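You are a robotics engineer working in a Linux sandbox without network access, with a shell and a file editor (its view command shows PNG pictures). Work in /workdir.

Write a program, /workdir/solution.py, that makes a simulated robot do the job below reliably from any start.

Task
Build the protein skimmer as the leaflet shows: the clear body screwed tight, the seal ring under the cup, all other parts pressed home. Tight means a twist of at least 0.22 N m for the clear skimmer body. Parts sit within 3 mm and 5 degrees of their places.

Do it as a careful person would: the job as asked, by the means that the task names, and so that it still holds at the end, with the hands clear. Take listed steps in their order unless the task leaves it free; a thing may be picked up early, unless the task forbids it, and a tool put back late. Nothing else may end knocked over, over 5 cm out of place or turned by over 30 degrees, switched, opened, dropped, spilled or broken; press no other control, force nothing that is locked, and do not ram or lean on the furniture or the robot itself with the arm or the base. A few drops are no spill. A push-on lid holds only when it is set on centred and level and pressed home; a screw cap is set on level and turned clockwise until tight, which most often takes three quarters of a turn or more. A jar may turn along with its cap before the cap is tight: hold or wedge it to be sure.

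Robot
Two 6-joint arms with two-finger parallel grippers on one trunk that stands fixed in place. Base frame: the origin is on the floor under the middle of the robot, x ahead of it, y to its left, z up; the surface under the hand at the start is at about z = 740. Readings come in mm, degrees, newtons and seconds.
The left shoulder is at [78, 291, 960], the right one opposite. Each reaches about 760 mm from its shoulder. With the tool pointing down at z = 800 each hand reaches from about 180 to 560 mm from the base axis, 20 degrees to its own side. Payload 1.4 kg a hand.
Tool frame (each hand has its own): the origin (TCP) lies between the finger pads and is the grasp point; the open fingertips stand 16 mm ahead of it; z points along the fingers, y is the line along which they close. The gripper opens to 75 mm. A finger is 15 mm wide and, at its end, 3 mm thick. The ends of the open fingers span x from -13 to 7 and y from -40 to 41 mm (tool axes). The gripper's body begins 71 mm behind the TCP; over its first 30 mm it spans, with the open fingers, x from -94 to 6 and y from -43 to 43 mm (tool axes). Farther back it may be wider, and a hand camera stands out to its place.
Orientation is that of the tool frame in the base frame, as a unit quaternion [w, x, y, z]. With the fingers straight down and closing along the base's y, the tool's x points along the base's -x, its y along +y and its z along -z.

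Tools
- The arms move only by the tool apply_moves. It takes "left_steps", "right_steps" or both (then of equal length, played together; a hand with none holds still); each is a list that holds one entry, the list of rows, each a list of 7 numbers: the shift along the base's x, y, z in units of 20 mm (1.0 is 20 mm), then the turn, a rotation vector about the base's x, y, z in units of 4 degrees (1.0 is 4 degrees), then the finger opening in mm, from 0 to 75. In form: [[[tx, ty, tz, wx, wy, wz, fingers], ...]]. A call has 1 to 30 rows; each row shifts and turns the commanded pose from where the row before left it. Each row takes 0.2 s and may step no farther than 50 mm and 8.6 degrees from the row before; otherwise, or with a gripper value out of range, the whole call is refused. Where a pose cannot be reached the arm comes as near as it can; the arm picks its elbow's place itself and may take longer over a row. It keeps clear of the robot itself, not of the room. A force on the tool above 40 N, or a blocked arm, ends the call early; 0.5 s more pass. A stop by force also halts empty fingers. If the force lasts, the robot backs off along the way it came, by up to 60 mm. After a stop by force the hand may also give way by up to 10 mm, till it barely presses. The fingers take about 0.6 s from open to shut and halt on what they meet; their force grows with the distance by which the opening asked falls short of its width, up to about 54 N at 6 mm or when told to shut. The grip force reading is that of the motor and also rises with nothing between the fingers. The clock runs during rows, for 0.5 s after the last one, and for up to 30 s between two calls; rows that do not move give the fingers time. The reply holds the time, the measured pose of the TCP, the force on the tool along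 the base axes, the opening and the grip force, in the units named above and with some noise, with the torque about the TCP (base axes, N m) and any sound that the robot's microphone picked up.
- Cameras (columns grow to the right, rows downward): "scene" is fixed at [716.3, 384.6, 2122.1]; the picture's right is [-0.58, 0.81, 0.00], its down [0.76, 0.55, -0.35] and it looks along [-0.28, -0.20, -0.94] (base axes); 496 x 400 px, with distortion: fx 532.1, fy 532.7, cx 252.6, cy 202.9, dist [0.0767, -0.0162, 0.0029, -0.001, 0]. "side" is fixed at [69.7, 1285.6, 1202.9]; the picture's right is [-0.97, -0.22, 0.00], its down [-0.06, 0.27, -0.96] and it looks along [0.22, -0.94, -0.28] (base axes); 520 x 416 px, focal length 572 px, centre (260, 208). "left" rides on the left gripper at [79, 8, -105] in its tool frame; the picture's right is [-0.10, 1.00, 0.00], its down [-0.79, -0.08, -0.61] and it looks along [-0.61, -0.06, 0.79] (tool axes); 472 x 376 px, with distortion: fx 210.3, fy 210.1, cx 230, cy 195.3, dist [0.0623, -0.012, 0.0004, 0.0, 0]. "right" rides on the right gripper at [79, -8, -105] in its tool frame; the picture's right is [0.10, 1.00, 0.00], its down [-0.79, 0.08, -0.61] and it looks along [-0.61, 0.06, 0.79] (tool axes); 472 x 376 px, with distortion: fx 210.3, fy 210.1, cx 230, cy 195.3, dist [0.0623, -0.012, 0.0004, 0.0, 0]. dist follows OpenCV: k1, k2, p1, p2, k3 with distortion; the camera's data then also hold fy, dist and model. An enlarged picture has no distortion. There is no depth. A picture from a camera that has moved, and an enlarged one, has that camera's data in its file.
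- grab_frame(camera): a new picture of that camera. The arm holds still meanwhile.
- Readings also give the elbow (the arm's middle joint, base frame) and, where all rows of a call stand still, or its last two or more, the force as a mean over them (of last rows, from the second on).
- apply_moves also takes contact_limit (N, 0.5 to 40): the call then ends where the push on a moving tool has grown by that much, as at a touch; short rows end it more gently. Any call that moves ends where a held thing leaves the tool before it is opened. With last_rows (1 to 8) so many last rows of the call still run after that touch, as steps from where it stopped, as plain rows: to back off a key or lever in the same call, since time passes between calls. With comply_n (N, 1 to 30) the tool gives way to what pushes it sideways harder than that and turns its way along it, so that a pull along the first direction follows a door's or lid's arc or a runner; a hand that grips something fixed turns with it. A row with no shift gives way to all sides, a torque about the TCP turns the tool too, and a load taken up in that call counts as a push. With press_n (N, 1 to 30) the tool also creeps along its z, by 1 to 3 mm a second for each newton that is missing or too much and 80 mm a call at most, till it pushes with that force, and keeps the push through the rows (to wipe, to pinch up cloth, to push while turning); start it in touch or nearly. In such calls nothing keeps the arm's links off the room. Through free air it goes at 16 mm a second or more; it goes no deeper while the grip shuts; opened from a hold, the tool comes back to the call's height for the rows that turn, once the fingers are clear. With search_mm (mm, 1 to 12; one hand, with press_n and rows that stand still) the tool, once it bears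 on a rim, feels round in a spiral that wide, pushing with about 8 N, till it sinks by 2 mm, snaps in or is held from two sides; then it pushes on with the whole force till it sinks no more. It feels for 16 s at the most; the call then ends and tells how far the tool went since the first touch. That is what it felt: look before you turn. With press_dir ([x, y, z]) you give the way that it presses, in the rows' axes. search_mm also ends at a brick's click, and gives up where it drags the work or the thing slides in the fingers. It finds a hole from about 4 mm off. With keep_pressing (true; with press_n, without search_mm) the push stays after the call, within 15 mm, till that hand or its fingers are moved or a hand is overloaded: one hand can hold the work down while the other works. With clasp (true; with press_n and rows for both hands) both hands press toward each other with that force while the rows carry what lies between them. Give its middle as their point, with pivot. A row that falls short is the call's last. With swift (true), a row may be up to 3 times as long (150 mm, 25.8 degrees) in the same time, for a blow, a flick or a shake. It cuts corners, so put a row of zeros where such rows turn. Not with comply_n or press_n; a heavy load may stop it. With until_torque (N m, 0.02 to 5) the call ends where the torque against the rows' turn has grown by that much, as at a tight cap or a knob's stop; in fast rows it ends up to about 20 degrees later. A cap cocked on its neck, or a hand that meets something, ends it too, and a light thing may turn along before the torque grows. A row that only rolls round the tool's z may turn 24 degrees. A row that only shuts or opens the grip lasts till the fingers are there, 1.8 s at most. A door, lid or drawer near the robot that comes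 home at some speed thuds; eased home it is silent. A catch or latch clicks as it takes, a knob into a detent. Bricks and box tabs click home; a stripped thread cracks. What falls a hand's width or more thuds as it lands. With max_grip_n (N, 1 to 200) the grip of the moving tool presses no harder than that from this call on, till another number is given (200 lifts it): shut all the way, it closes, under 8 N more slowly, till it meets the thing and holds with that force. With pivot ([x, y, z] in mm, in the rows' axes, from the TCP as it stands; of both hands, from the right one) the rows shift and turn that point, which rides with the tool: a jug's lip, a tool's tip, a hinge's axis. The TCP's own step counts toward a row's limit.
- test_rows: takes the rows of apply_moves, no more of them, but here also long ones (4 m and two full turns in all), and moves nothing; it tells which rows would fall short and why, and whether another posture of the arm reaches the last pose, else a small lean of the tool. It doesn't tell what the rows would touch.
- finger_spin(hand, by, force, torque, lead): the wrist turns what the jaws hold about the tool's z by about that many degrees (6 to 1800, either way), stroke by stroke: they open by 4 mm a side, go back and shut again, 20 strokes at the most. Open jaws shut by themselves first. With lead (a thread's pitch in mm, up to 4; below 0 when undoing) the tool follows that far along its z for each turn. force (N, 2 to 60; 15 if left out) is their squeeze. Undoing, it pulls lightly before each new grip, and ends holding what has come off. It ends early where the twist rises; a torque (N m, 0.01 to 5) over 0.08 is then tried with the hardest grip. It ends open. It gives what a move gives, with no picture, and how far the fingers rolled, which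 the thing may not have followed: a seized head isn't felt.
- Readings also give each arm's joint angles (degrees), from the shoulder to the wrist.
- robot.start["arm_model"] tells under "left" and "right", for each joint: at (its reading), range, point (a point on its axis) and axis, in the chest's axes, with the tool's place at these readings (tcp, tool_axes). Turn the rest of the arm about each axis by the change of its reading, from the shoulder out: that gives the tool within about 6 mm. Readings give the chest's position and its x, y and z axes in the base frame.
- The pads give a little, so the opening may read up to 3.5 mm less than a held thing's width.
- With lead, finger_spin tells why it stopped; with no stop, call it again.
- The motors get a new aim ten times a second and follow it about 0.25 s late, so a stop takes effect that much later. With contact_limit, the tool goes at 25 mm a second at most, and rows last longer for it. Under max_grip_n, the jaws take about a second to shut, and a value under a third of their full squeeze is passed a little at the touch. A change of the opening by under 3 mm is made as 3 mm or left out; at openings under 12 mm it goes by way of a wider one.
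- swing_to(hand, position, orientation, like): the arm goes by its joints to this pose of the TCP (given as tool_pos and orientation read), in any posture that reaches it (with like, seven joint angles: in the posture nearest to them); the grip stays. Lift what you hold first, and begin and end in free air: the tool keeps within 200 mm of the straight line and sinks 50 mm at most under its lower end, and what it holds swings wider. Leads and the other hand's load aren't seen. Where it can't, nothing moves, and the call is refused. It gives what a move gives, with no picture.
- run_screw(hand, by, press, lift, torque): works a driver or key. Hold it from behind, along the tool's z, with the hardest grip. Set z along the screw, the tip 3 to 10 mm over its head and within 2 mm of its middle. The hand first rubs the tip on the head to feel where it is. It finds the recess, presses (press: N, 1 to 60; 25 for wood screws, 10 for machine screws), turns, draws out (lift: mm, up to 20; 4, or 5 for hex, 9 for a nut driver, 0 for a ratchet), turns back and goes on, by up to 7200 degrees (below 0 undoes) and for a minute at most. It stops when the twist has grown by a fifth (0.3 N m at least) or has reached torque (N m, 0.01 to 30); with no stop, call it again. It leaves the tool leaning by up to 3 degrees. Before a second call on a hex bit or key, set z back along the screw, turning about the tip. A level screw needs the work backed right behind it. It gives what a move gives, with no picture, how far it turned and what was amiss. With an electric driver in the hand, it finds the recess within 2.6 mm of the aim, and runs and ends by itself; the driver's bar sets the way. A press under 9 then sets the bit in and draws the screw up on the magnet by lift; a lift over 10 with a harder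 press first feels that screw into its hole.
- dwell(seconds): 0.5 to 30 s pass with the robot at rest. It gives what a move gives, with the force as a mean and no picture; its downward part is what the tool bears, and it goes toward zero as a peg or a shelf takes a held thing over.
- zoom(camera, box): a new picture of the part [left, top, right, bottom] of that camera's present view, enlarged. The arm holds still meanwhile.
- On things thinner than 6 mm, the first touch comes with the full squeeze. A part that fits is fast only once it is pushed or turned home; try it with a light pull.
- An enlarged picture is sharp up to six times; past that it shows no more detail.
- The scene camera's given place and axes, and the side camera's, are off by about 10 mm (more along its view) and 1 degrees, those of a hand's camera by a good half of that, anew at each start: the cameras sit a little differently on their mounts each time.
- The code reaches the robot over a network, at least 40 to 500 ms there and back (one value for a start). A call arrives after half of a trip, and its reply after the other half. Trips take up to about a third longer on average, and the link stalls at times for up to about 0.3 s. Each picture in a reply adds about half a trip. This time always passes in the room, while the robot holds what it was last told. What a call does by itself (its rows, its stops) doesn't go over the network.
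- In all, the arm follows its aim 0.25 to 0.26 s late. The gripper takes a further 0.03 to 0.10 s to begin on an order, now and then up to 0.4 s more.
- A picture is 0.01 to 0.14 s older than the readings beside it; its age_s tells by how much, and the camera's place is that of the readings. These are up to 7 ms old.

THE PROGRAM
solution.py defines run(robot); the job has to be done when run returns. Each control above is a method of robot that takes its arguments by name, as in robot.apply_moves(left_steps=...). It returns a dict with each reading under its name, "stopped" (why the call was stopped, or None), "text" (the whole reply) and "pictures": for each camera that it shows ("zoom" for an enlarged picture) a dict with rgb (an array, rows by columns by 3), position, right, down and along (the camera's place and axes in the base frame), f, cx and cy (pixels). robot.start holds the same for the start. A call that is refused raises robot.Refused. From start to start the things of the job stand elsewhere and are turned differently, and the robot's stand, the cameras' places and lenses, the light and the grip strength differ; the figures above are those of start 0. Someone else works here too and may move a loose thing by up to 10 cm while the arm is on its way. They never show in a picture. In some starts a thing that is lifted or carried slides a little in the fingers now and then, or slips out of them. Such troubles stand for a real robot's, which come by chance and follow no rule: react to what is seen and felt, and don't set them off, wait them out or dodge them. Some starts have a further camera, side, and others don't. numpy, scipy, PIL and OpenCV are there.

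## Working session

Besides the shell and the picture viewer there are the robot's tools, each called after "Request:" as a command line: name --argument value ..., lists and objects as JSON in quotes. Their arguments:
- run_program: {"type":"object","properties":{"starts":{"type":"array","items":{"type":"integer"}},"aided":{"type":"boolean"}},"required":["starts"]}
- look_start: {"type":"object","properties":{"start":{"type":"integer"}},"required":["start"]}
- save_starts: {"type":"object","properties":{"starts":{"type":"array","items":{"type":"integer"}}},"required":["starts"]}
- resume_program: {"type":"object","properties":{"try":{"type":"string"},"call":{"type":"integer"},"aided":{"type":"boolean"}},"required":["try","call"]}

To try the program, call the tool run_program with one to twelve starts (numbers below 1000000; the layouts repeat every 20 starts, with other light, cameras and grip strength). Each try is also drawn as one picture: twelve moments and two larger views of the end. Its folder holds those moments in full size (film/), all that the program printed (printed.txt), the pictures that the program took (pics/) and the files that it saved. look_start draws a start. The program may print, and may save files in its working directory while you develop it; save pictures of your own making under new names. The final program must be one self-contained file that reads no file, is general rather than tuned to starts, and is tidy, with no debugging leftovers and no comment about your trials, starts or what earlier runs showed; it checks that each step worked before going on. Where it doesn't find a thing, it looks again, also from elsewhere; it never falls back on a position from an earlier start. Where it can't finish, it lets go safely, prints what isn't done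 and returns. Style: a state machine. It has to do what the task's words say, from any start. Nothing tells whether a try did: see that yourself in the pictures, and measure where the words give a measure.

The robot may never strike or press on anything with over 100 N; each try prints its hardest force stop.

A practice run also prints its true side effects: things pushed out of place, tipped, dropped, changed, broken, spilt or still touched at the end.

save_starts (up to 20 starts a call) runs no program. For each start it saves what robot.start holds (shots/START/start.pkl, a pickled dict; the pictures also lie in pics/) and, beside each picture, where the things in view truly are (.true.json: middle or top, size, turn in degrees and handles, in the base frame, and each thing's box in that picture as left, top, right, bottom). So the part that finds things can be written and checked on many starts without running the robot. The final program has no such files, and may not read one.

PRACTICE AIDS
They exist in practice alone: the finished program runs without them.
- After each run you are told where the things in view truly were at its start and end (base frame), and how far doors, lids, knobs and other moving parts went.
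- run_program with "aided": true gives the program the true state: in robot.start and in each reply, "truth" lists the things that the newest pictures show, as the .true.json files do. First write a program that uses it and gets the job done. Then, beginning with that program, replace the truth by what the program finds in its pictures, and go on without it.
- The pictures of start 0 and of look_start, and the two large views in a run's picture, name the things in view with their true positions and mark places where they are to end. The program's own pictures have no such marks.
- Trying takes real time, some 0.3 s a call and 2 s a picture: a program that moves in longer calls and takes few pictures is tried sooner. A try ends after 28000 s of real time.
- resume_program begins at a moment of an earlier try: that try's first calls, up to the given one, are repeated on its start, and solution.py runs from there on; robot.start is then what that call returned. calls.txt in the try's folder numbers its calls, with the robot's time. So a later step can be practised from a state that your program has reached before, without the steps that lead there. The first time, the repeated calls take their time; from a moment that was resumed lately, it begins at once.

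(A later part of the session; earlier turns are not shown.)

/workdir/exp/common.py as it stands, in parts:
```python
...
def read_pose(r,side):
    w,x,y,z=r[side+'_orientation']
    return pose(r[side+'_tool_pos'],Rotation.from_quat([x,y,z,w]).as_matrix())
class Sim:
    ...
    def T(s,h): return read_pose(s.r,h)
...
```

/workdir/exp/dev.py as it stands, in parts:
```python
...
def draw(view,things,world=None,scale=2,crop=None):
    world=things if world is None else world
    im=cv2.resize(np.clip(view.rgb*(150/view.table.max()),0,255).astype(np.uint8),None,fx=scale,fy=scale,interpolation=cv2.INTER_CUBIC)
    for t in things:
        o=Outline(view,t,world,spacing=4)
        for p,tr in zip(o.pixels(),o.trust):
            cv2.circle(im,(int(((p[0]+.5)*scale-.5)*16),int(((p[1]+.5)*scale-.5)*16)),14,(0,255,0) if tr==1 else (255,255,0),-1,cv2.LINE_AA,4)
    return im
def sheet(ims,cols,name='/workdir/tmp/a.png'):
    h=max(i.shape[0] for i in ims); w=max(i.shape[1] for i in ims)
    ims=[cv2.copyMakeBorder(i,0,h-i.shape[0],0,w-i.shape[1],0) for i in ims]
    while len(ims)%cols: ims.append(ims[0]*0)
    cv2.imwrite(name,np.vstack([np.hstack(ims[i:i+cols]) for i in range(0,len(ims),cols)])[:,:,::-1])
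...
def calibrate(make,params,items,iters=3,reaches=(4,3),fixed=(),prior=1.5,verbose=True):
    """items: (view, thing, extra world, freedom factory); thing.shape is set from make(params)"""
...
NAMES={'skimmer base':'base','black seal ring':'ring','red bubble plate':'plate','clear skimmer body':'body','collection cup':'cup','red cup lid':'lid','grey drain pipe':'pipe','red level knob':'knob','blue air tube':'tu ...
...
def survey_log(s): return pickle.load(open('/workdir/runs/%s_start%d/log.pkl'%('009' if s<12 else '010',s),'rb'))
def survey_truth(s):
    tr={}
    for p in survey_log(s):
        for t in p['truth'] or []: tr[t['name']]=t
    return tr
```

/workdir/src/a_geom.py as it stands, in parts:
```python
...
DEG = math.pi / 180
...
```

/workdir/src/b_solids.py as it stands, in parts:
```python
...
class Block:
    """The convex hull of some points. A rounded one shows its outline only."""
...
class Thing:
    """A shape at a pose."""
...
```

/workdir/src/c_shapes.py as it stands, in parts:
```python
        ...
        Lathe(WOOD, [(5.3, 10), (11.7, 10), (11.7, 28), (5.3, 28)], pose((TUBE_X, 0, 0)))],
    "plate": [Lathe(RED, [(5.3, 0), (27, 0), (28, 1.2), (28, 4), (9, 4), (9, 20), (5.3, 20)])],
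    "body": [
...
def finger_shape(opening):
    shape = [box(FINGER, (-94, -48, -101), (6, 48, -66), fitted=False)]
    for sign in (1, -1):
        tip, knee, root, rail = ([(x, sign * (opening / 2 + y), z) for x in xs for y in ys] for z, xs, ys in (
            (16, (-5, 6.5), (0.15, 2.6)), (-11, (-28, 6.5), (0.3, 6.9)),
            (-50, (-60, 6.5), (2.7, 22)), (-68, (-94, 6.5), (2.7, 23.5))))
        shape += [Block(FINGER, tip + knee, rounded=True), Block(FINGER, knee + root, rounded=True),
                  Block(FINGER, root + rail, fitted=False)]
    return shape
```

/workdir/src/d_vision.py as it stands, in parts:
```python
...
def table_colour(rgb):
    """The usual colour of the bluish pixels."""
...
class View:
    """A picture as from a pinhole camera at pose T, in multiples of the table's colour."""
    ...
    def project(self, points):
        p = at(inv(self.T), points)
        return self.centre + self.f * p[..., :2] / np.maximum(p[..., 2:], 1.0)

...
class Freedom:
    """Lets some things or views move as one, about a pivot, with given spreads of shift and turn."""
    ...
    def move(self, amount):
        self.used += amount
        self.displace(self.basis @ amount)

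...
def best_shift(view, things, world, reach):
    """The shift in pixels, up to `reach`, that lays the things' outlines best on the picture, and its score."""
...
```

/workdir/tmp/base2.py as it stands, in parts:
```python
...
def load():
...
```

View /workdir/start0/pics/000_scene.png

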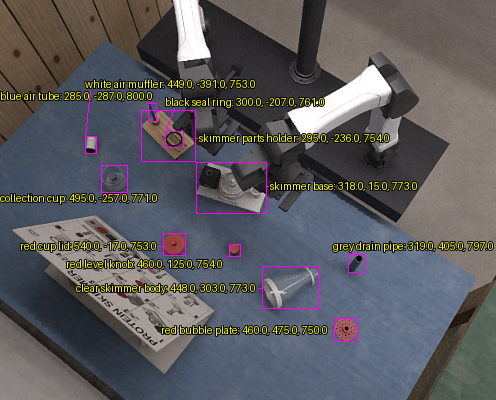

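View /workdir/tmp/leaf.png

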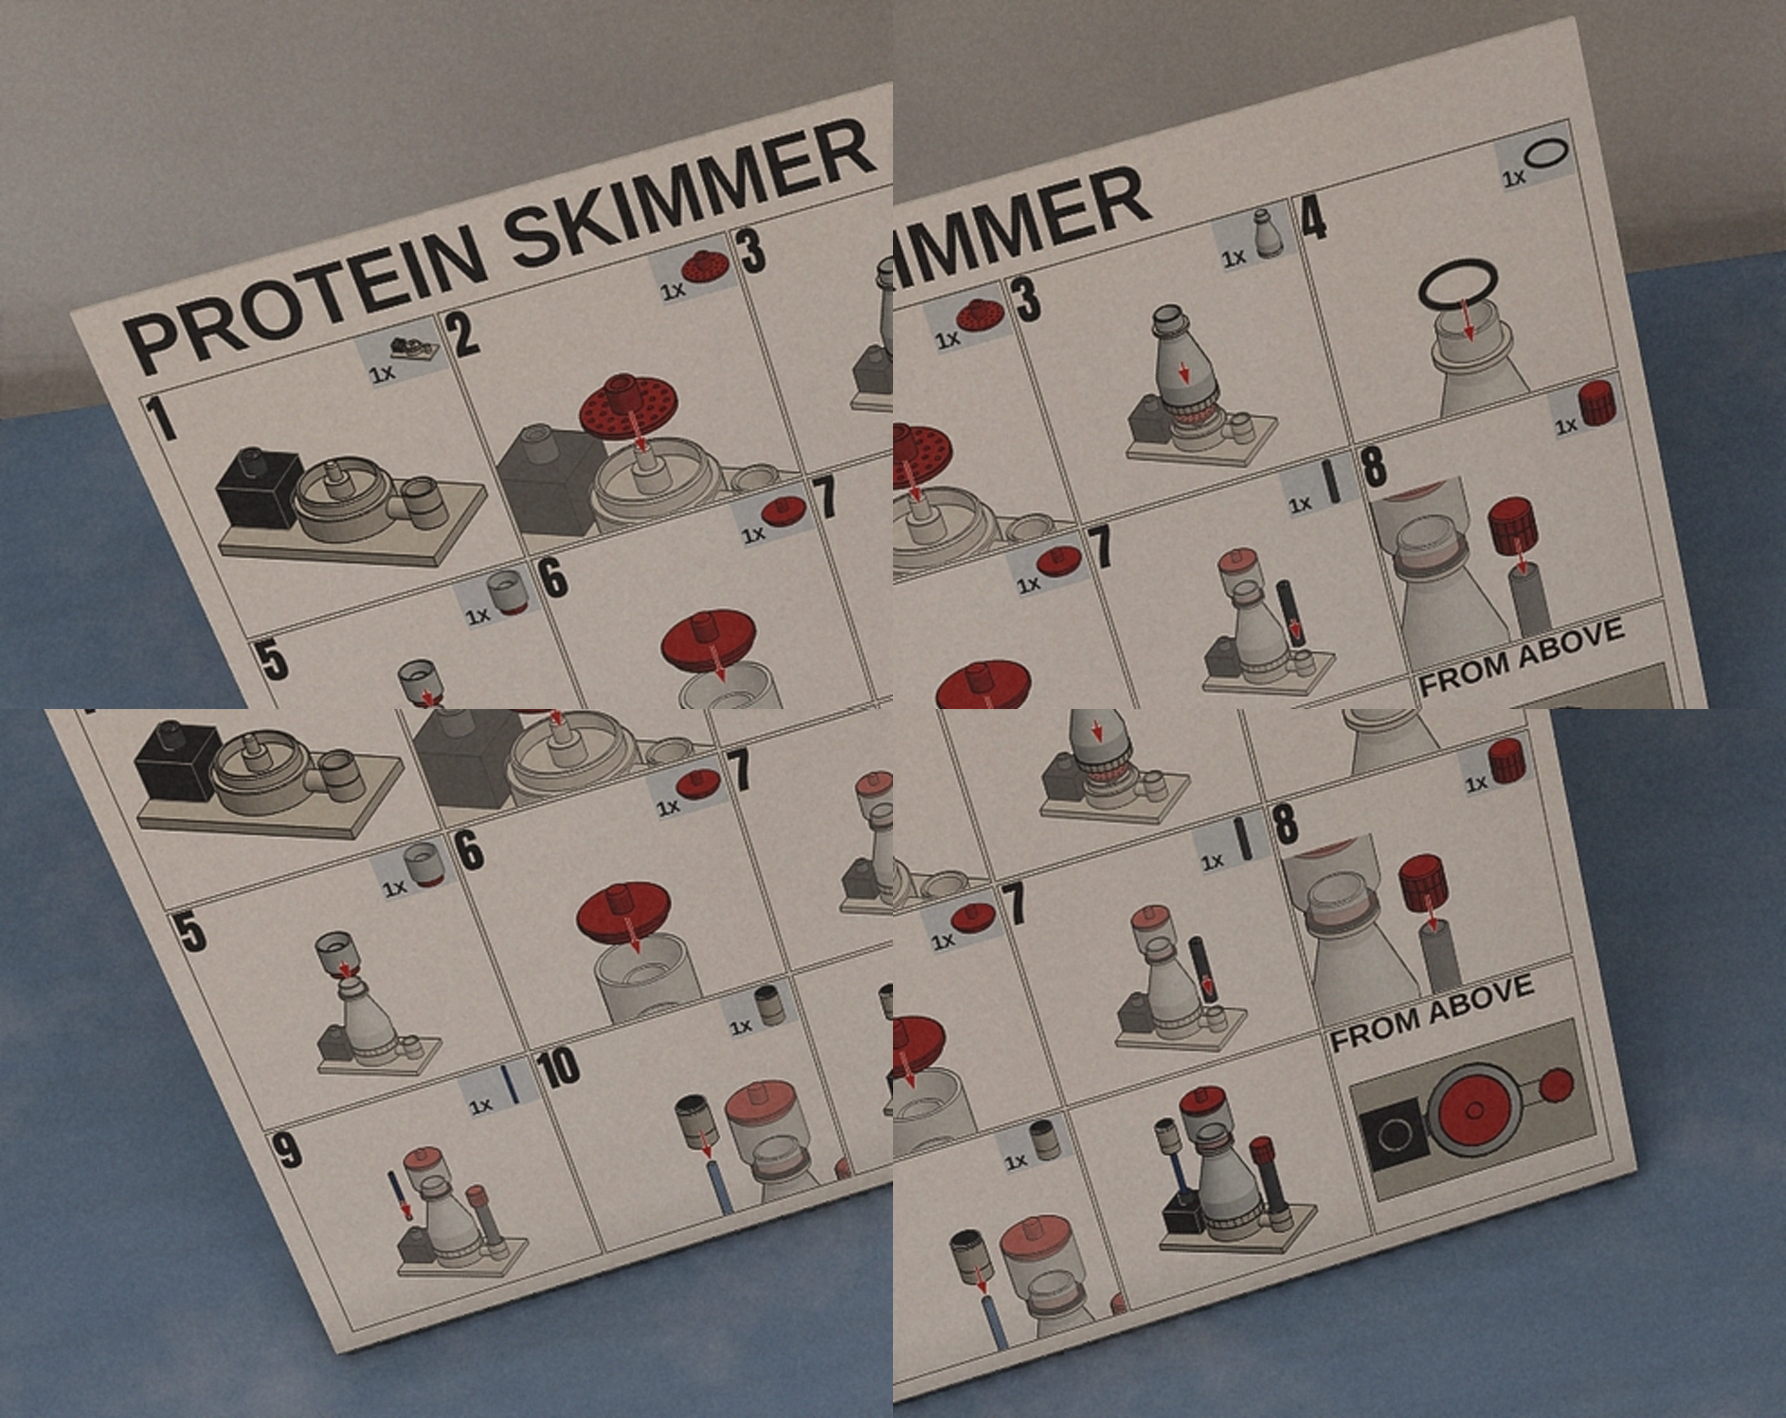

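```bash
cd /workdir && cat > tmp/lay.py <<'E'
exec(open('/workdir/exp/dev.py').read())
for s in range(20):
    tr=survey_truth(s)
    print(s,' '.join('%s(%d,%d%s)'%(NAMES.get(k,k[:7]),t['centre'][0],t['centre'][1],',%d'%t['yaw'] if NAMES.get(k,'base') in('base','body','muffler','holder') else '') for k,t in sorted(tr.items(),key=lambda kv:NAMES.get(kv[0],'z')) if NAMES.get(k) not in('ring',)))
print(survey_truth(0)['clear skimmer body'])
for k,t in survey_truth(0).items(): print(k,t['size'],t.get('foot_top_z'))
E
python3 tmp/lay.py; cat runs/007_start4/printed.txt | head -40
```

```text
0 base(318,15,107) body(448,303,153) cup(495,-257) holder(295,-236,-100) knob(460,125) lid(540,-17) muffler(449,-391,36) pipe(319,405) plate(460,475) tube(285,-287)
1 base(383,-9,-7) body(412,182,-146) cup(380,-505) knob(567,-20) lid(327,-407) muffler(304,-115,115) pipe(575,273) plate(576,88) tube(443,-287)
2 base(290,31,-152) body(508,69,-10) cup(313,-276) knob(382,373) lid(225,-289) muffler(198,-102,-32) pipe(272,351) plate(342,233) tube(518,-261)
3 base(469,130,9) body(649,331,117) cup(463,-349) knob(443,-45) lid(526,-67) muffler(568,-374,130) pipe(364,395) plate(341,-28) tube(520,-253)
4 base(433,-98,140) body(495,140,-146) cup(610,-559) knob(377,150) lid(616,-19) muffler(374,-437,-169) pipe(546,332) plate(357,70) tube(573,-347)
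5 base(441,159,-76) body(272,323,64) cup(320,-423) knob(278,24) lid(356,-4) muffler(339,-155,-106) pipe(391,314) plate(252,-52) tube(436,-216)
6 base(345,33,20) body(328,257,-17) cup(483,-254) knob(285,170) lid(275,-295) muffler(280,-136,-93) pipe(498,501) plate(493,236) tube(514,-119)
7 base(538,-93,78) body(508,171,-61) cup(350,-509) knob(409,-109) lid(332,-18) muffler(530,-429,-104) pipe(634,226) plate(358,89) tube(458,-355)
8 base(444,5,-67) body(606,386,-140) cup(580,-488) holder(374,-290,-56) knob(454,315) lid(305,45) muffler(572,-110,-112) pipe(521,224) plate(267,-131) tube(404,-333)
9 base(349,-31,-24) body(530,255,51) cup(393,-452) holder(358,-250,-67) knob(196,15) lid(523,-191) muffler(236,-390,-15) pipe(312,308) plate(403,416) tube(378,-298) purple (319,846,-5)
10 base(409,-75,-127) body(262,459,108) cup(441,-506) holder(326,-281,-88) knob(403,102) lid(227,-377) muffler(330,-411,18) pipe(307,341) plate(217,-47) tube(328,-333)
11 base(455,78,-30) body(413,273,-147) cup(364,-126) knob(607,42) lid(660,-309) muffler(505,-320,-110) pipe(523,380) plate(435,440) tube(495,-174)
12 base(568,85,119) body(541,351,72) cup(523,-355) knob(399,218) lid(465,-215) muffler(628,-197,80) pipe(628,423) plate(355,128) tube(401,-133)
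13 base(509,38,-2) body(436,186,-79) cup(583,-396) holder(414,-290,-117) knob(554,147) lid(492,-462) muffler(532,-203,-154) pipe(372,357) plate(616,345) tube(391,-336)
14 base(379,-73,118) body(590,346,-113) cup(357,-410) knob(543,-30) lid(589,-237) muffler(440,-473,-160) pipe(405,335) plate(442,105) tube(482,-359)
15 base(399,-93,-10) body(547,51,-154) cup(506,-299) knob(316,68) lid(372,-397) muffler(484,-538,32) pipe(367,348) plate(401,124) tube(609,-310)
16 base(288,113,-130) body(457,-71,-156) cup(340,-624) holder(300,-340,-63) knob(474,330) lid(427,-221) muffler(258,-69,-57) pipe(431,245) plate(256,325) tube(324,-386) purple (319,796,-5)
17 base(418,65,103) body(301,326,-163) cup(383,-429) knob(259,91) lid(280,-150) muffler(374,-338,-29) pipe(467,390) plate(467,236) tube(537,-275)
18 base(508,0,106) body(430,285,142) cup(476,-379) knob(642,338) lid(370,-65) muffler(398,-224,-2) pipe(522,216) plate(360,47) tube(534,-286)
19 base(525,129,158) body(669,542,58) cup(425,-319) knob(708,290) lid(361,186) muffler(379,-210,-42) pipe(484,346) plate(381,397) tube(595,-156)
{'name': 'clear skimmer body', 'centre': [448.0, 303.0, 773.0], 'size': [78.0, 78.0, 135.0], 'yaw': 153.0, 'tilt': 100, 'foot_top_z': [723.0, 823.0]}
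skimmer base [184.0, 100.0, 66.0] [740.0, 806.0]
black seal ring [48.0, 48.0, 4.0] [759.0, 763.0]
red bubble plate [56.0, 56.0, 20.0] [740.0, 760.0]
clear skimmer body [78.0, 78.0, 135.0] [723.0, 823.0]
collection cup [59.0, 59.0, 62.0] [740.0, 802.0]
red cup lid [59.0, 59.0, 26.0] [740.0, 766.0]
grey drain pipe [20.0, 20.0, 115.0] [740.0, 855.0]
red level knob [28.0, 28.0, 27.0] [740.0, 767.0]
blue air tube [8.0, 8.0, 100.0] [750.0, 850.0]
white air muffler [26.0, 26.0, 42.0] [740.0, 766.0]
skimmer parts holder [150.0, 76.0, 28.0] [740.0, 768.0]
{'name': 'skimmer base', 'centre': [433.0, -98.0, 773.0], 'size': [184.0, 100.0, 66.0], 'yaw': 140.0, 'tilt': 0, 'foot_top_z': [740.0, 806.0]}
{'name': 'skimmer base', 'centre': [433.0, -98.0, 773.0], 'size': [184.0, 100.0, 66.0], 'yaw': 140.0, 'tilt': 0, 'foot_top_z': [740.0, 806.0]}
time_s: 31.9
left_tool_pos: [330.4, 448.0, 958.0]
left_orientation: [-0.003, -0.001, 1.0, -0.003]
left_ft_force: [3.0, 2.3, 0.8]
left_mean force: [3.17, 0.95, 0.77]
left_ft_torque: [-0.01, 0.03, 0.03]
left_width: 75.0
left_grasp_force: 0.1
left_joint angles: [-25.3, 17.1, 0.0, 89.9, 73.5, 89.9, -25.2]
left_elbow: [147.9, 341.9, 1212.0]
right_tool_pos: [488.4, -124.9, 795.8]
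right_orientation: [-0.032, 0.944, -0.326, 0.028]
right_ft_force: [-1.6, -0.6, 2.9]
right_mean force: [-1.74, -0.61, 1.9]
right_ft_torque: [-0.15, 0.37, 0.0]
right_width: 50.4
right_grasp_force: 51.0
right_joint angles: [27.1, 43.1, 0.0, 88.8, 43.3, 89.8, -114.8]
right_elbow: [237.9, -209.0, 1153.0]
right joints allow a turn about the tool's z of: [240.0, 0.0]
chest position: [-0.0, -0.1, 960.1]
chest axes: [[1.0, 0.0, 0.0], [0.0, 1.0, 0.0], [0.0, 0.0, 1.0]]
time_s: 35.1
left_tool_pos: [330.4, 448.0, 958.0]
left_orientation: [-0.003, -0.001, 1.0, -0.003]
left_ft_force: [3.1, 0.9, 0.5]
left_mean force: [3.03, 1.04, 0.74]
left_ft_torque: [-0.03, -0.02, 0.01]
left_width: 75.0
left_grasp_force: 0.1
left_joint angles: [-25.3, 17.1, 0.0, 89.9, 73.5, 89.9, -25.2]
left_elbow: [147.9, 341.9, 1212.0]
right_tool_pos: [484.0, -127.2, 805.8]
right_orientation: [-0.022, 0.944, -0.328, 0.013]
right_ft_force: [1.0, 1.2, -8.0]
right_mean force: [0.66, 0.38, -7.26]
right_ft_torque: [0.05, -0.3, -0.09]
right_width: 50.0
```

```bash
cd /workdir && cat > tmp/k.py <<'E'
exec(open('/workdir/exp/dev.py').read())
L=survey_log(3)
for p in L: print(p['cam'],p['tag'],p['position'],p['along'],p['f'],p['cx'],p['cy'],p['rgb'].shape,p.get('age_s'),np.round(table_colour(p['rgb'])))
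ims=[]
for s in (0,3,7,12):
    L=survey_log(s); ims+=[L[9]['rgb'],L[10]['rgb'],L[12]['rgb']]
sheet(ims,3)
E
python3 tmp/k.py; head -30 runs/009_start3/calls.txt | cut -c1-200
```

```text
scene full [ 112.3 -115.6 1869.9] [ 0.19  0.15 -0.97] 405.4 252.6 202.9 (400, 496, 3) 0.027 [114. 127. 142.]
scene tile [ 112.3 -115.6 1869.9] [ 0.19  0.15 -0.97] 1019.3 -131.7 -89.9 (394, 496, 3) 0.018 [104. 115. 128.]
scene tile [ 112.3 -115.6 1869.9] [ 0.19  0.15 -0.97] 939.1 107.1 80.6 (394, 496, 3) 0.032 [114. 126. 140.]
scene tile [ 112.3 -115.6 1869.9] [ 0.19  0.15 -0.97] 973.4 307.4 241.1 (394, 496, 3) 0.033 [117. 130. 144.]
scene tile [ 112.3 -115.6 1869.9] [ 0.19  0.15 -0.97] 1015.6 504.6 401.5 (394, 496, 3) 0.024 [122. 137. 153.]
scene tile [ 112.3 -115.6 1869.9] [ 0.19  0.15 -0.97] 949.0 -97.2 92.8 (394, 496, 3) 0.034 [ 93. 103. 115.]
scene tile [ 112.3 -115.6 1869.9] [ 0.19  0.15 -0.97] 979.3 -40.1 254.5 (394, 496, 3) 0.025 [100. 111. 123.]
scene tile [ 112.3 -115.6 1869.9] [ 0.19  0.15 -0.97] 1023.0 156.7 416.7 (394, 496, 3) 0.029 [111. 124. 139.]
scene tile [ 112.3 -115.6 1869.9] [ 0.19  0.15 -0.97] 1234.0 374.6 608.5 (394, 496, 3) 0.02 [114. 128. 144.]
left full [  42.5  558.3 1088.1] [ 0.81 -0.28 -0.51] 210.3 230.0 195.3 (376, 472, 3) 0.027 [143. 162. 186.]
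left finger [  42.5  558.3 1088.1] [ 0.81 -0.28 -0.51] 421.2 235.9 169.4 (376, 472, 3) 0.031 [117. 135. 156.]
right full [  44.2 -557.6 1088.8] [ 0.81  0.27 -0.51] 210.3 230.0 195.3 (376, 472, 3) 0.035 [120. 135. 152.]
right finger [  44.2 -557.6 1088.8] [ 0.81  0.27 -0.51] 421.2 235.9 169.4 (376, 472, 3) 0.036 [ 90. 102. 116.]
1 3.3 s apply_moves
2 4.9 s apply_moves
3 5.1 s grab_frame
4 5.5 s zoom
5 5.9 s zoom
6 6.3 s zoom
7 6.7 s zoom
8 7.1 s zoom
9 7.5 s zoom
10 7.9 s zoom
11 8.2 s zoom
12 8.7 s grab_frame
13 9.0 s zoom
14 9.4 s grab_frame
15 9.8 s zoom
```

View /workdir/tmp/a.png

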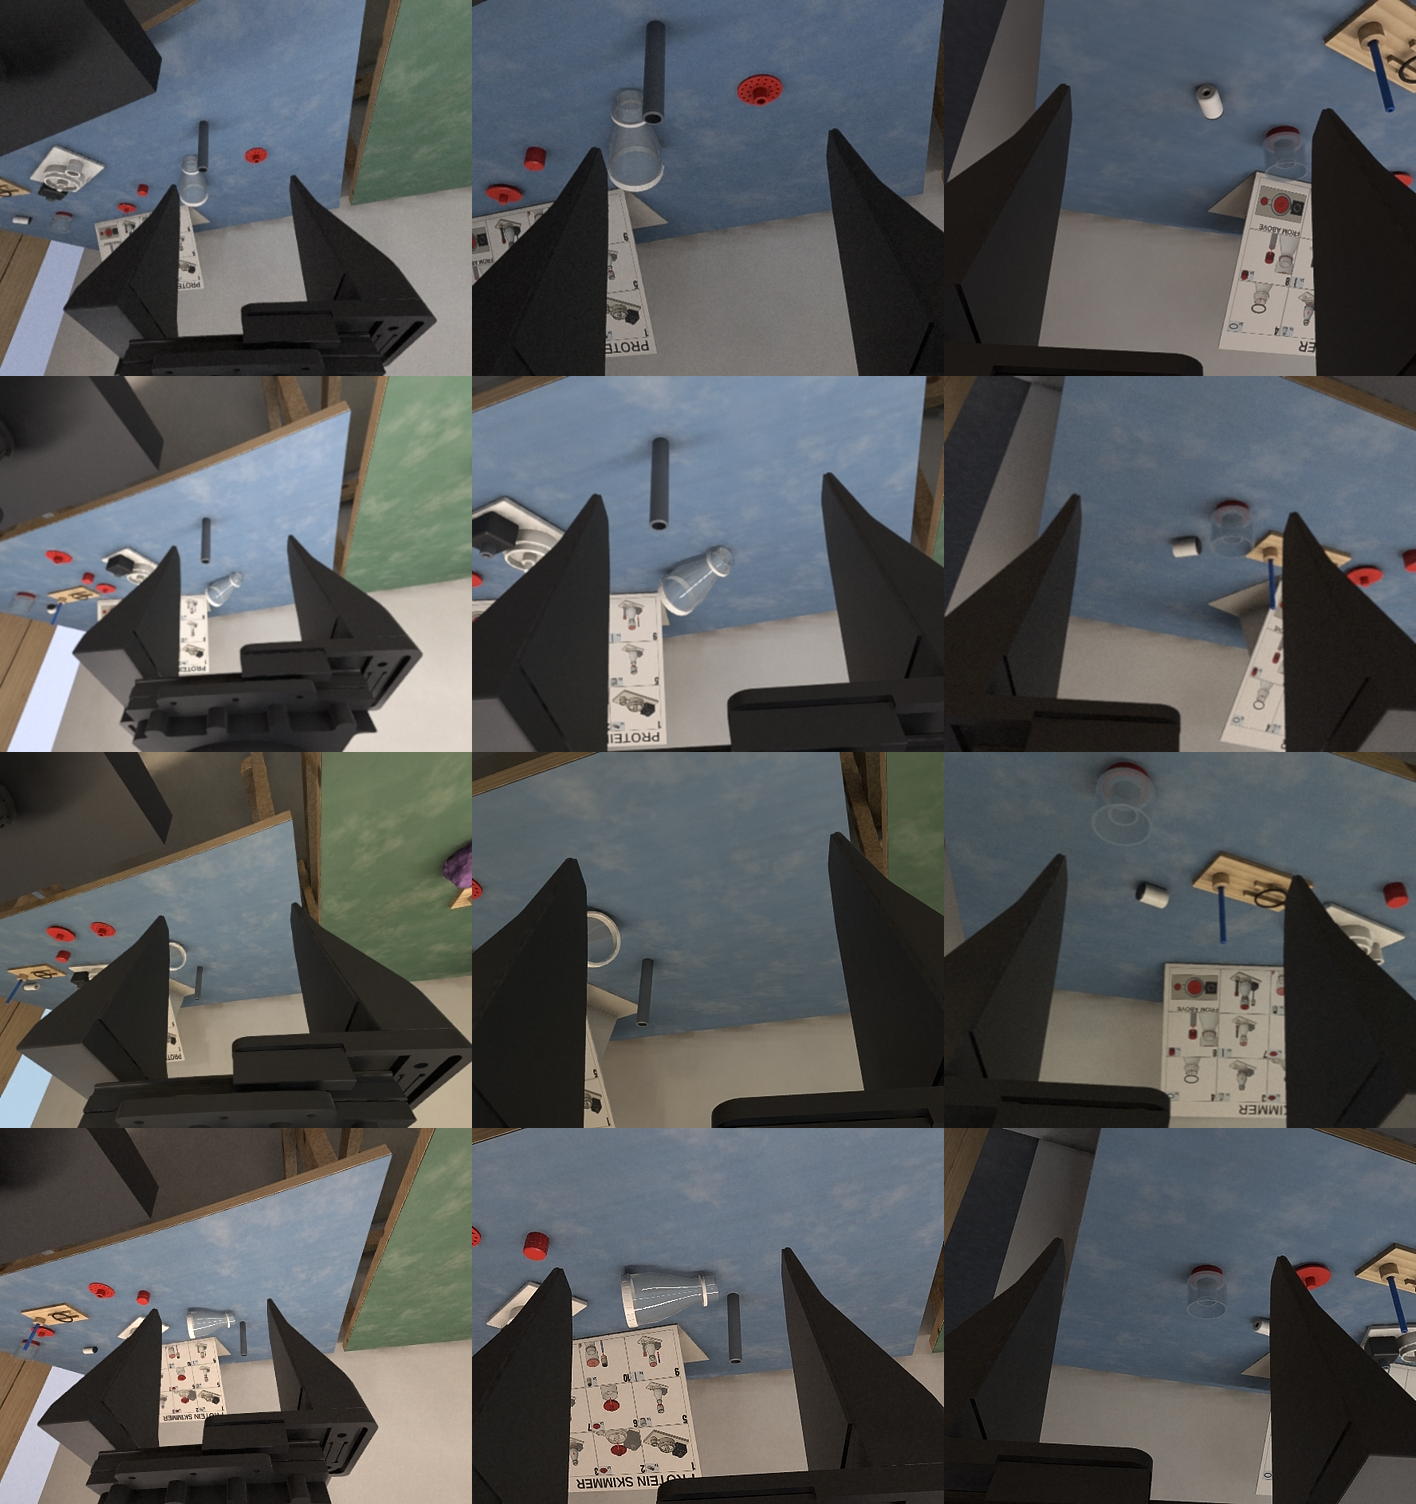

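```bash
cd /workdir && cat > tmp/fing2.py <<'E'
exec(open('/workdir/exp/dev.py').read())
def make(p,w=75):
    shape=[box(FINGER,(-94,-48,-101),(6,48,-62),fitted=False)]
    for sg in (1,-1):
        def sec(z,x0,x1,i0,i1,o0,o1): return [(x0,sg*(w/2+i0),z),(x1,sg*(w/2+i1),z),(x0,sg*(w/2+o0),z),(x1,sg*(w/2+o1),z)]
        tip=sec(16,p['t0'],p['t1'],p['ti'],p['ti'],p['to'],p['to'])
        knee=sec(p['kz'],p['k0'],p['k1'],p['ki'],p['ki'],p['ko0'],p['ko1'])
        root=sec(-50,p['r0'],p['r1'],p['ri'],p['ri'],p['ro0'],p['ro1'])
        rail=sec(-68,-94,6.5,2.7,2.7,23.5,23.5)
        shape+=[Block(FINGER,tip+knee,rounded=True),Block(FINGER,knee+root,rounded=True),Block(FINGER,root+rail,fitted=False)]
    return shape
P=dict(t0=-5,t1=6.5,ti=.15,to=2.6,kz=-11,k0=-28,k1=6.5,ki=.3,ko0=6.9,ko1=6.9,r0=-60,r1=6.5,ri=2.7,ro0=22,ro1=22)
items=[]
def add(p,w):
    h=p['cam']; v=View(p); t=Thing(make(P,w),read_pose(p['reading'],h)); t.w=w
    v0=v.T.copy()
    aim=Freedom([v],(5,5,10),.6*DEG,axes=v.T[:3,:3])
    sh,sc=best_shift(v,[t],[t],int(v.f*.14)); aim.move(np.r_[-sh/v.f*130/5,0,0,0,0])
    s=fit([(v,t)],[t],[aim],(int(v.f/14),int(v.f/28),6,3))
    class Keep:
        pass
    items.append((v,t,[],lambda v,t,aim=aim:aim)); return s[0],aim.used
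for s in range(20):
    L=survey_log(s)
    for k in (10,12): print(s,*add(L[k],75))
L=pickle.load(open('runs/007_start4/log.pkl','rb'))
for p in L:
    if p['tag']=='finger': print(p['reading'][p['cam']+'_width'],*add(p,p['reading'][p['cam']+'_width']))
calibrate(make,P,items,4,(5,3),prior=4)
U=np.array([it[3](0,0).used for it in items[:40]]); print(U.mean(0),U.std(0))
sheet([draw(it[0],[it[1]],scale=1) for it in items[:4]+items[40:]],4)
E
python3 tmp/fing2.py | tail -32
```

```text
11 0.9878048780487805 [-0.36  0.3   0.21  1.31  0.8   0.73]
12 1.0 [ 2.29 -0.15 -0.22  0.8   0.66  0.77]
12 0.8910256410256411 [ 0.51  0.77 -0.67  0.95  0.27  0.15]
13 1.0 [ 0.02  1.31 -1.19  1.49 -0.21  0.27]
13 0.987012987012987 [-0.52  1.38 -0.42  0.88  0.32  0.52]
14 0.9393939393939394 [ 0.85 -0.23 -0.15  1.7  -0.19  0.19]
14 0.9875 [-0.54  0.49 -0.34  0.94  0.4   0.76]
15 0.9182389937106918 [-0.22  1.82 -0.26  0.97 -0.28 -0.39]
15 0.9693251533742331 [ 0.8   0.56 -0.34  1.25  0.77  0.18]
16 0.9691358024691358 [ 1.32  0.8  -0.08  1.28  0.54  0.41]
16 0.9823529411764705 [-0.58  0.39  0.8   0.76  0.37  0.48]
17 0.9710982658959537 [-0.14  0.31  1.6   0.86 -0.17 -0.58]
17 1.0 [ 0.06  0.62 -0.35  1.48  0.23 -0.2 ]
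18 0.9938650306748467 [-0.33  0.28  0.13  0.92 -0.39 -0.01]
18 0.9644970414201184 [-0.22 -1.02  0.45  0.53  0.42  0.38]
19 1.0 [-0.22 -0.93  0.52  1.32  0.49  0.08]
19 0.9316770186335404 [ 0.43  0.13 -0.4   1.54  0.81  0.52]
75.0 0.9738562091503268 [-0.67  1.5  -0.87  1.13 -0.61  0.5 ]
44.9 0.9878787878787879 [-0.67  1.54 -0.8   1.38 -0.59  0.53]
16.0 0.9371428571428572 [-0.65  1.54 -0.74  1.36 -0.43  0.35]
0.0 0.7387387387387387 [-0.78  1.59 -1.91  1.41 -0.21  0.09]
75.0 0.9683544303797469 [ 0.42  0.28 -0.86  0.73  0.85 -0.41]
44.9 0.9940828402366864 [ 0.33  0.35 -0.78  1.11  1.01 -0.41]
16.0 0.8770053475935828 [ 0.38  0.42 -0.75  1.24  0.88 -0.29]
0.0 0.8240740740740741 [ 0.58  0.41 -1.85  1.65  0.17  0.27]
support 0.966 0.739 step 5.15
support 0.97 0.789 step 0.96
support 0.968 0.784 step 0.31
support 0.967 0.779 step 0.17
{'t0': -5.21, 't1': 6.77, 'ti': -0.53, 'to': 2.25, 'kz': -8.88, 'k0': -26.46, 'k1': 6.18, 'ki': 0.07, 'ko0': 6.9, 'ko1': 7.09, 'r0': -66.58, 'r1': 6.5, 'ri': 3.55, 'ro0': 22.0, 'ro1': 23.82}
weak [('t0', 0.79), ('t1', 0.78), ('kz', 0.23), ('k0', 0.8), ('k1', 0.78), ('ko0', 4.0), ('r0', 1.11), ('r1', 0.84), ('ri', 0.19), ('ro0', 4.0), ('ro1', 0.41)]
[-0.01 -0.12  0.18 -0.15  0.15  0.1 ] [0.71 0.69 0.71 0.42 0.38 0.46]
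```

View /workdir/tmp/a.png

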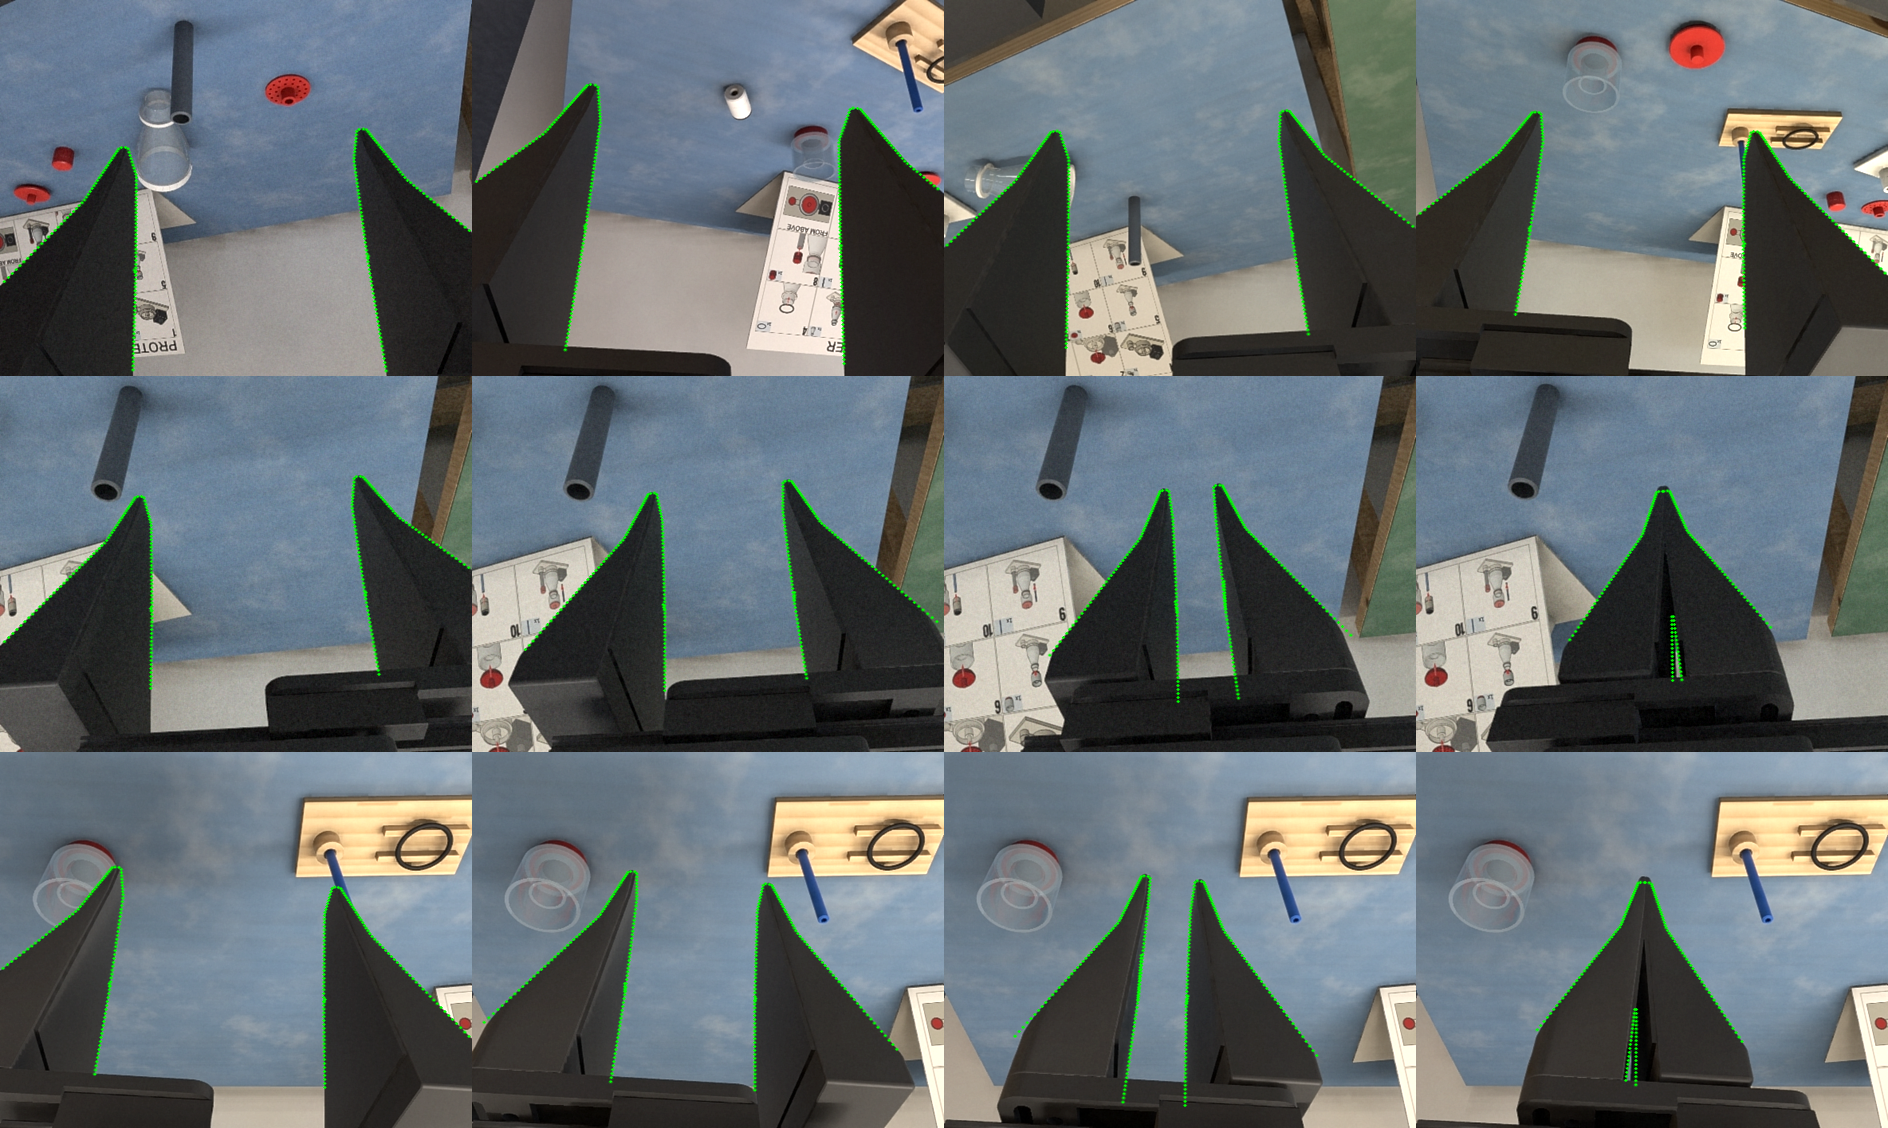

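```bash
cd /workdir && python3 - <<'E'
s=open('src/c_shapes.py').read()
s=s.replace("""            (16, (-5, 6.5), (0.15, 2.6)), (-11, (-28, 6.5), (0.3, 6.9)),
            (-50, (-60, 6.5), (2.7, 22)), (-68, (-94, 6.5), (2.7, 23.5))))""","""            (16, (-5.2, 6.7), (-0.4, 2.3)), (-9, (-26.5, 6.3), (0.05, 7)),
            (-50, (-66.5, 6.5), (3.5, 23.8)), (-68, (-100, 6.5), (3.5, 24.5))))""")
s=s.replace("""    "plate": [""","""    "leaflet": [
        Block(WHITE, [(x, y, z) for x in (-210, 210) for y, z in ((-96.3, 0), (-96.3, 2), (52, 266), (54, 265))]),
        box(WHITE, (-210, -94, 0), (210, 97.5, 2))],
    "plate": [""")
open('src/c_shapes.py','w').write(s)
E
cat > tmp/mos.py <<'E'
exec(open('/workdir/exp/dev.py').read())
def mosaic(whole,tiles,k):
    v=View(whole)
    size=tuple((v.size*k).astype(int)); f=v.f*k; c=(v.centre+.5)*k-.5
    rgb=cv2.resize(v.rgb,None,fx=k,fy=k,interpolation=cv2.INTER_CUBIC); size=rgb.shape[1::-1]
    for t in tiles:
        s=f/t['f']; M=np.array([[s,0,c[0]-s*t['cx']],[0,s,c[1]-s*t['cy']]])
        cv2.warpAffine(t['rgb'],M,size,rgb,cv2.INTER_LINEAR,cv2.BORDER_TRANSPARENT)
    return dict(rgb=rgb,f=f,cx=c[0],cy=c[1],**{a:whole[a] for a in('position','right','down','along')})
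if __name__=='__main__':
    ims=[]
    for s in range(20):
        L=survey_log(s); k=np.median([t['f'] for t in L[1:9]])/L[0]['f']
        m=mosaic(L[0],L[1:9],k); pickle.dump(m,open(f'tmp/mos{s}.pkl','wb')); print(s,k,m['rgb'].shape)
        if s in (3,9,12,16):
            v=View(m); px=v.project(np.array([(x,y,740) for x in(100,900) for y in(-700,700)])); a=np.maximum(px.min(0),0).astype(int); b=px.max(0).astype(int)
            im=m['rgb'][a[1]:b[1],a[0]:b[0]]; ims.append(cv2.resize(im,None,fx=950/max(im.shape),fy=950/max(im.shape),interpolation=cv2.INTER_AREA))
    sheet(ims,2)
E
python3 tmp/mos.py | head -30
```

```text
0 2.320804360082691 (928, 1151, 3)
1 3.2225192114934846 (1289, 1598, 3)
2 2.47978196233895 (992, 1230, 3)
3 2.4604094721262952 (984, 1220, 3)
4 2.6992803764184887 (1080, 1339, 3)
5 2.2138695733884606 (886, 1098, 3)
6 2.6521799500138847 (1061, 1315, 3)
7 3.008504606661942 (1203, 1492, 3)
8 2.602453667449752 (1041, 1291, 3)
9 2.456956289978678 (983, 1219, 3)
10 2.4068784063146027 (963, 1194, 3)
11 2.6993962047153537 (1080, 1339, 3)
12 2.559904787093361 (1024, 1270, 3)
13 2.549618320610687 (1020, 1265, 3)
14 2.304548017289983 (922, 1143, 3)
15 2.436676427525622 (975, 1209, 3)
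16 2.4523585792144336 (981, 1216, 3)
17 2.4955917713064384 (998, 1238, 3)
18 2.3021048675061078 (921, 1142, 3)
19 2.6638733705772815 (1066, 1321, 3)
```

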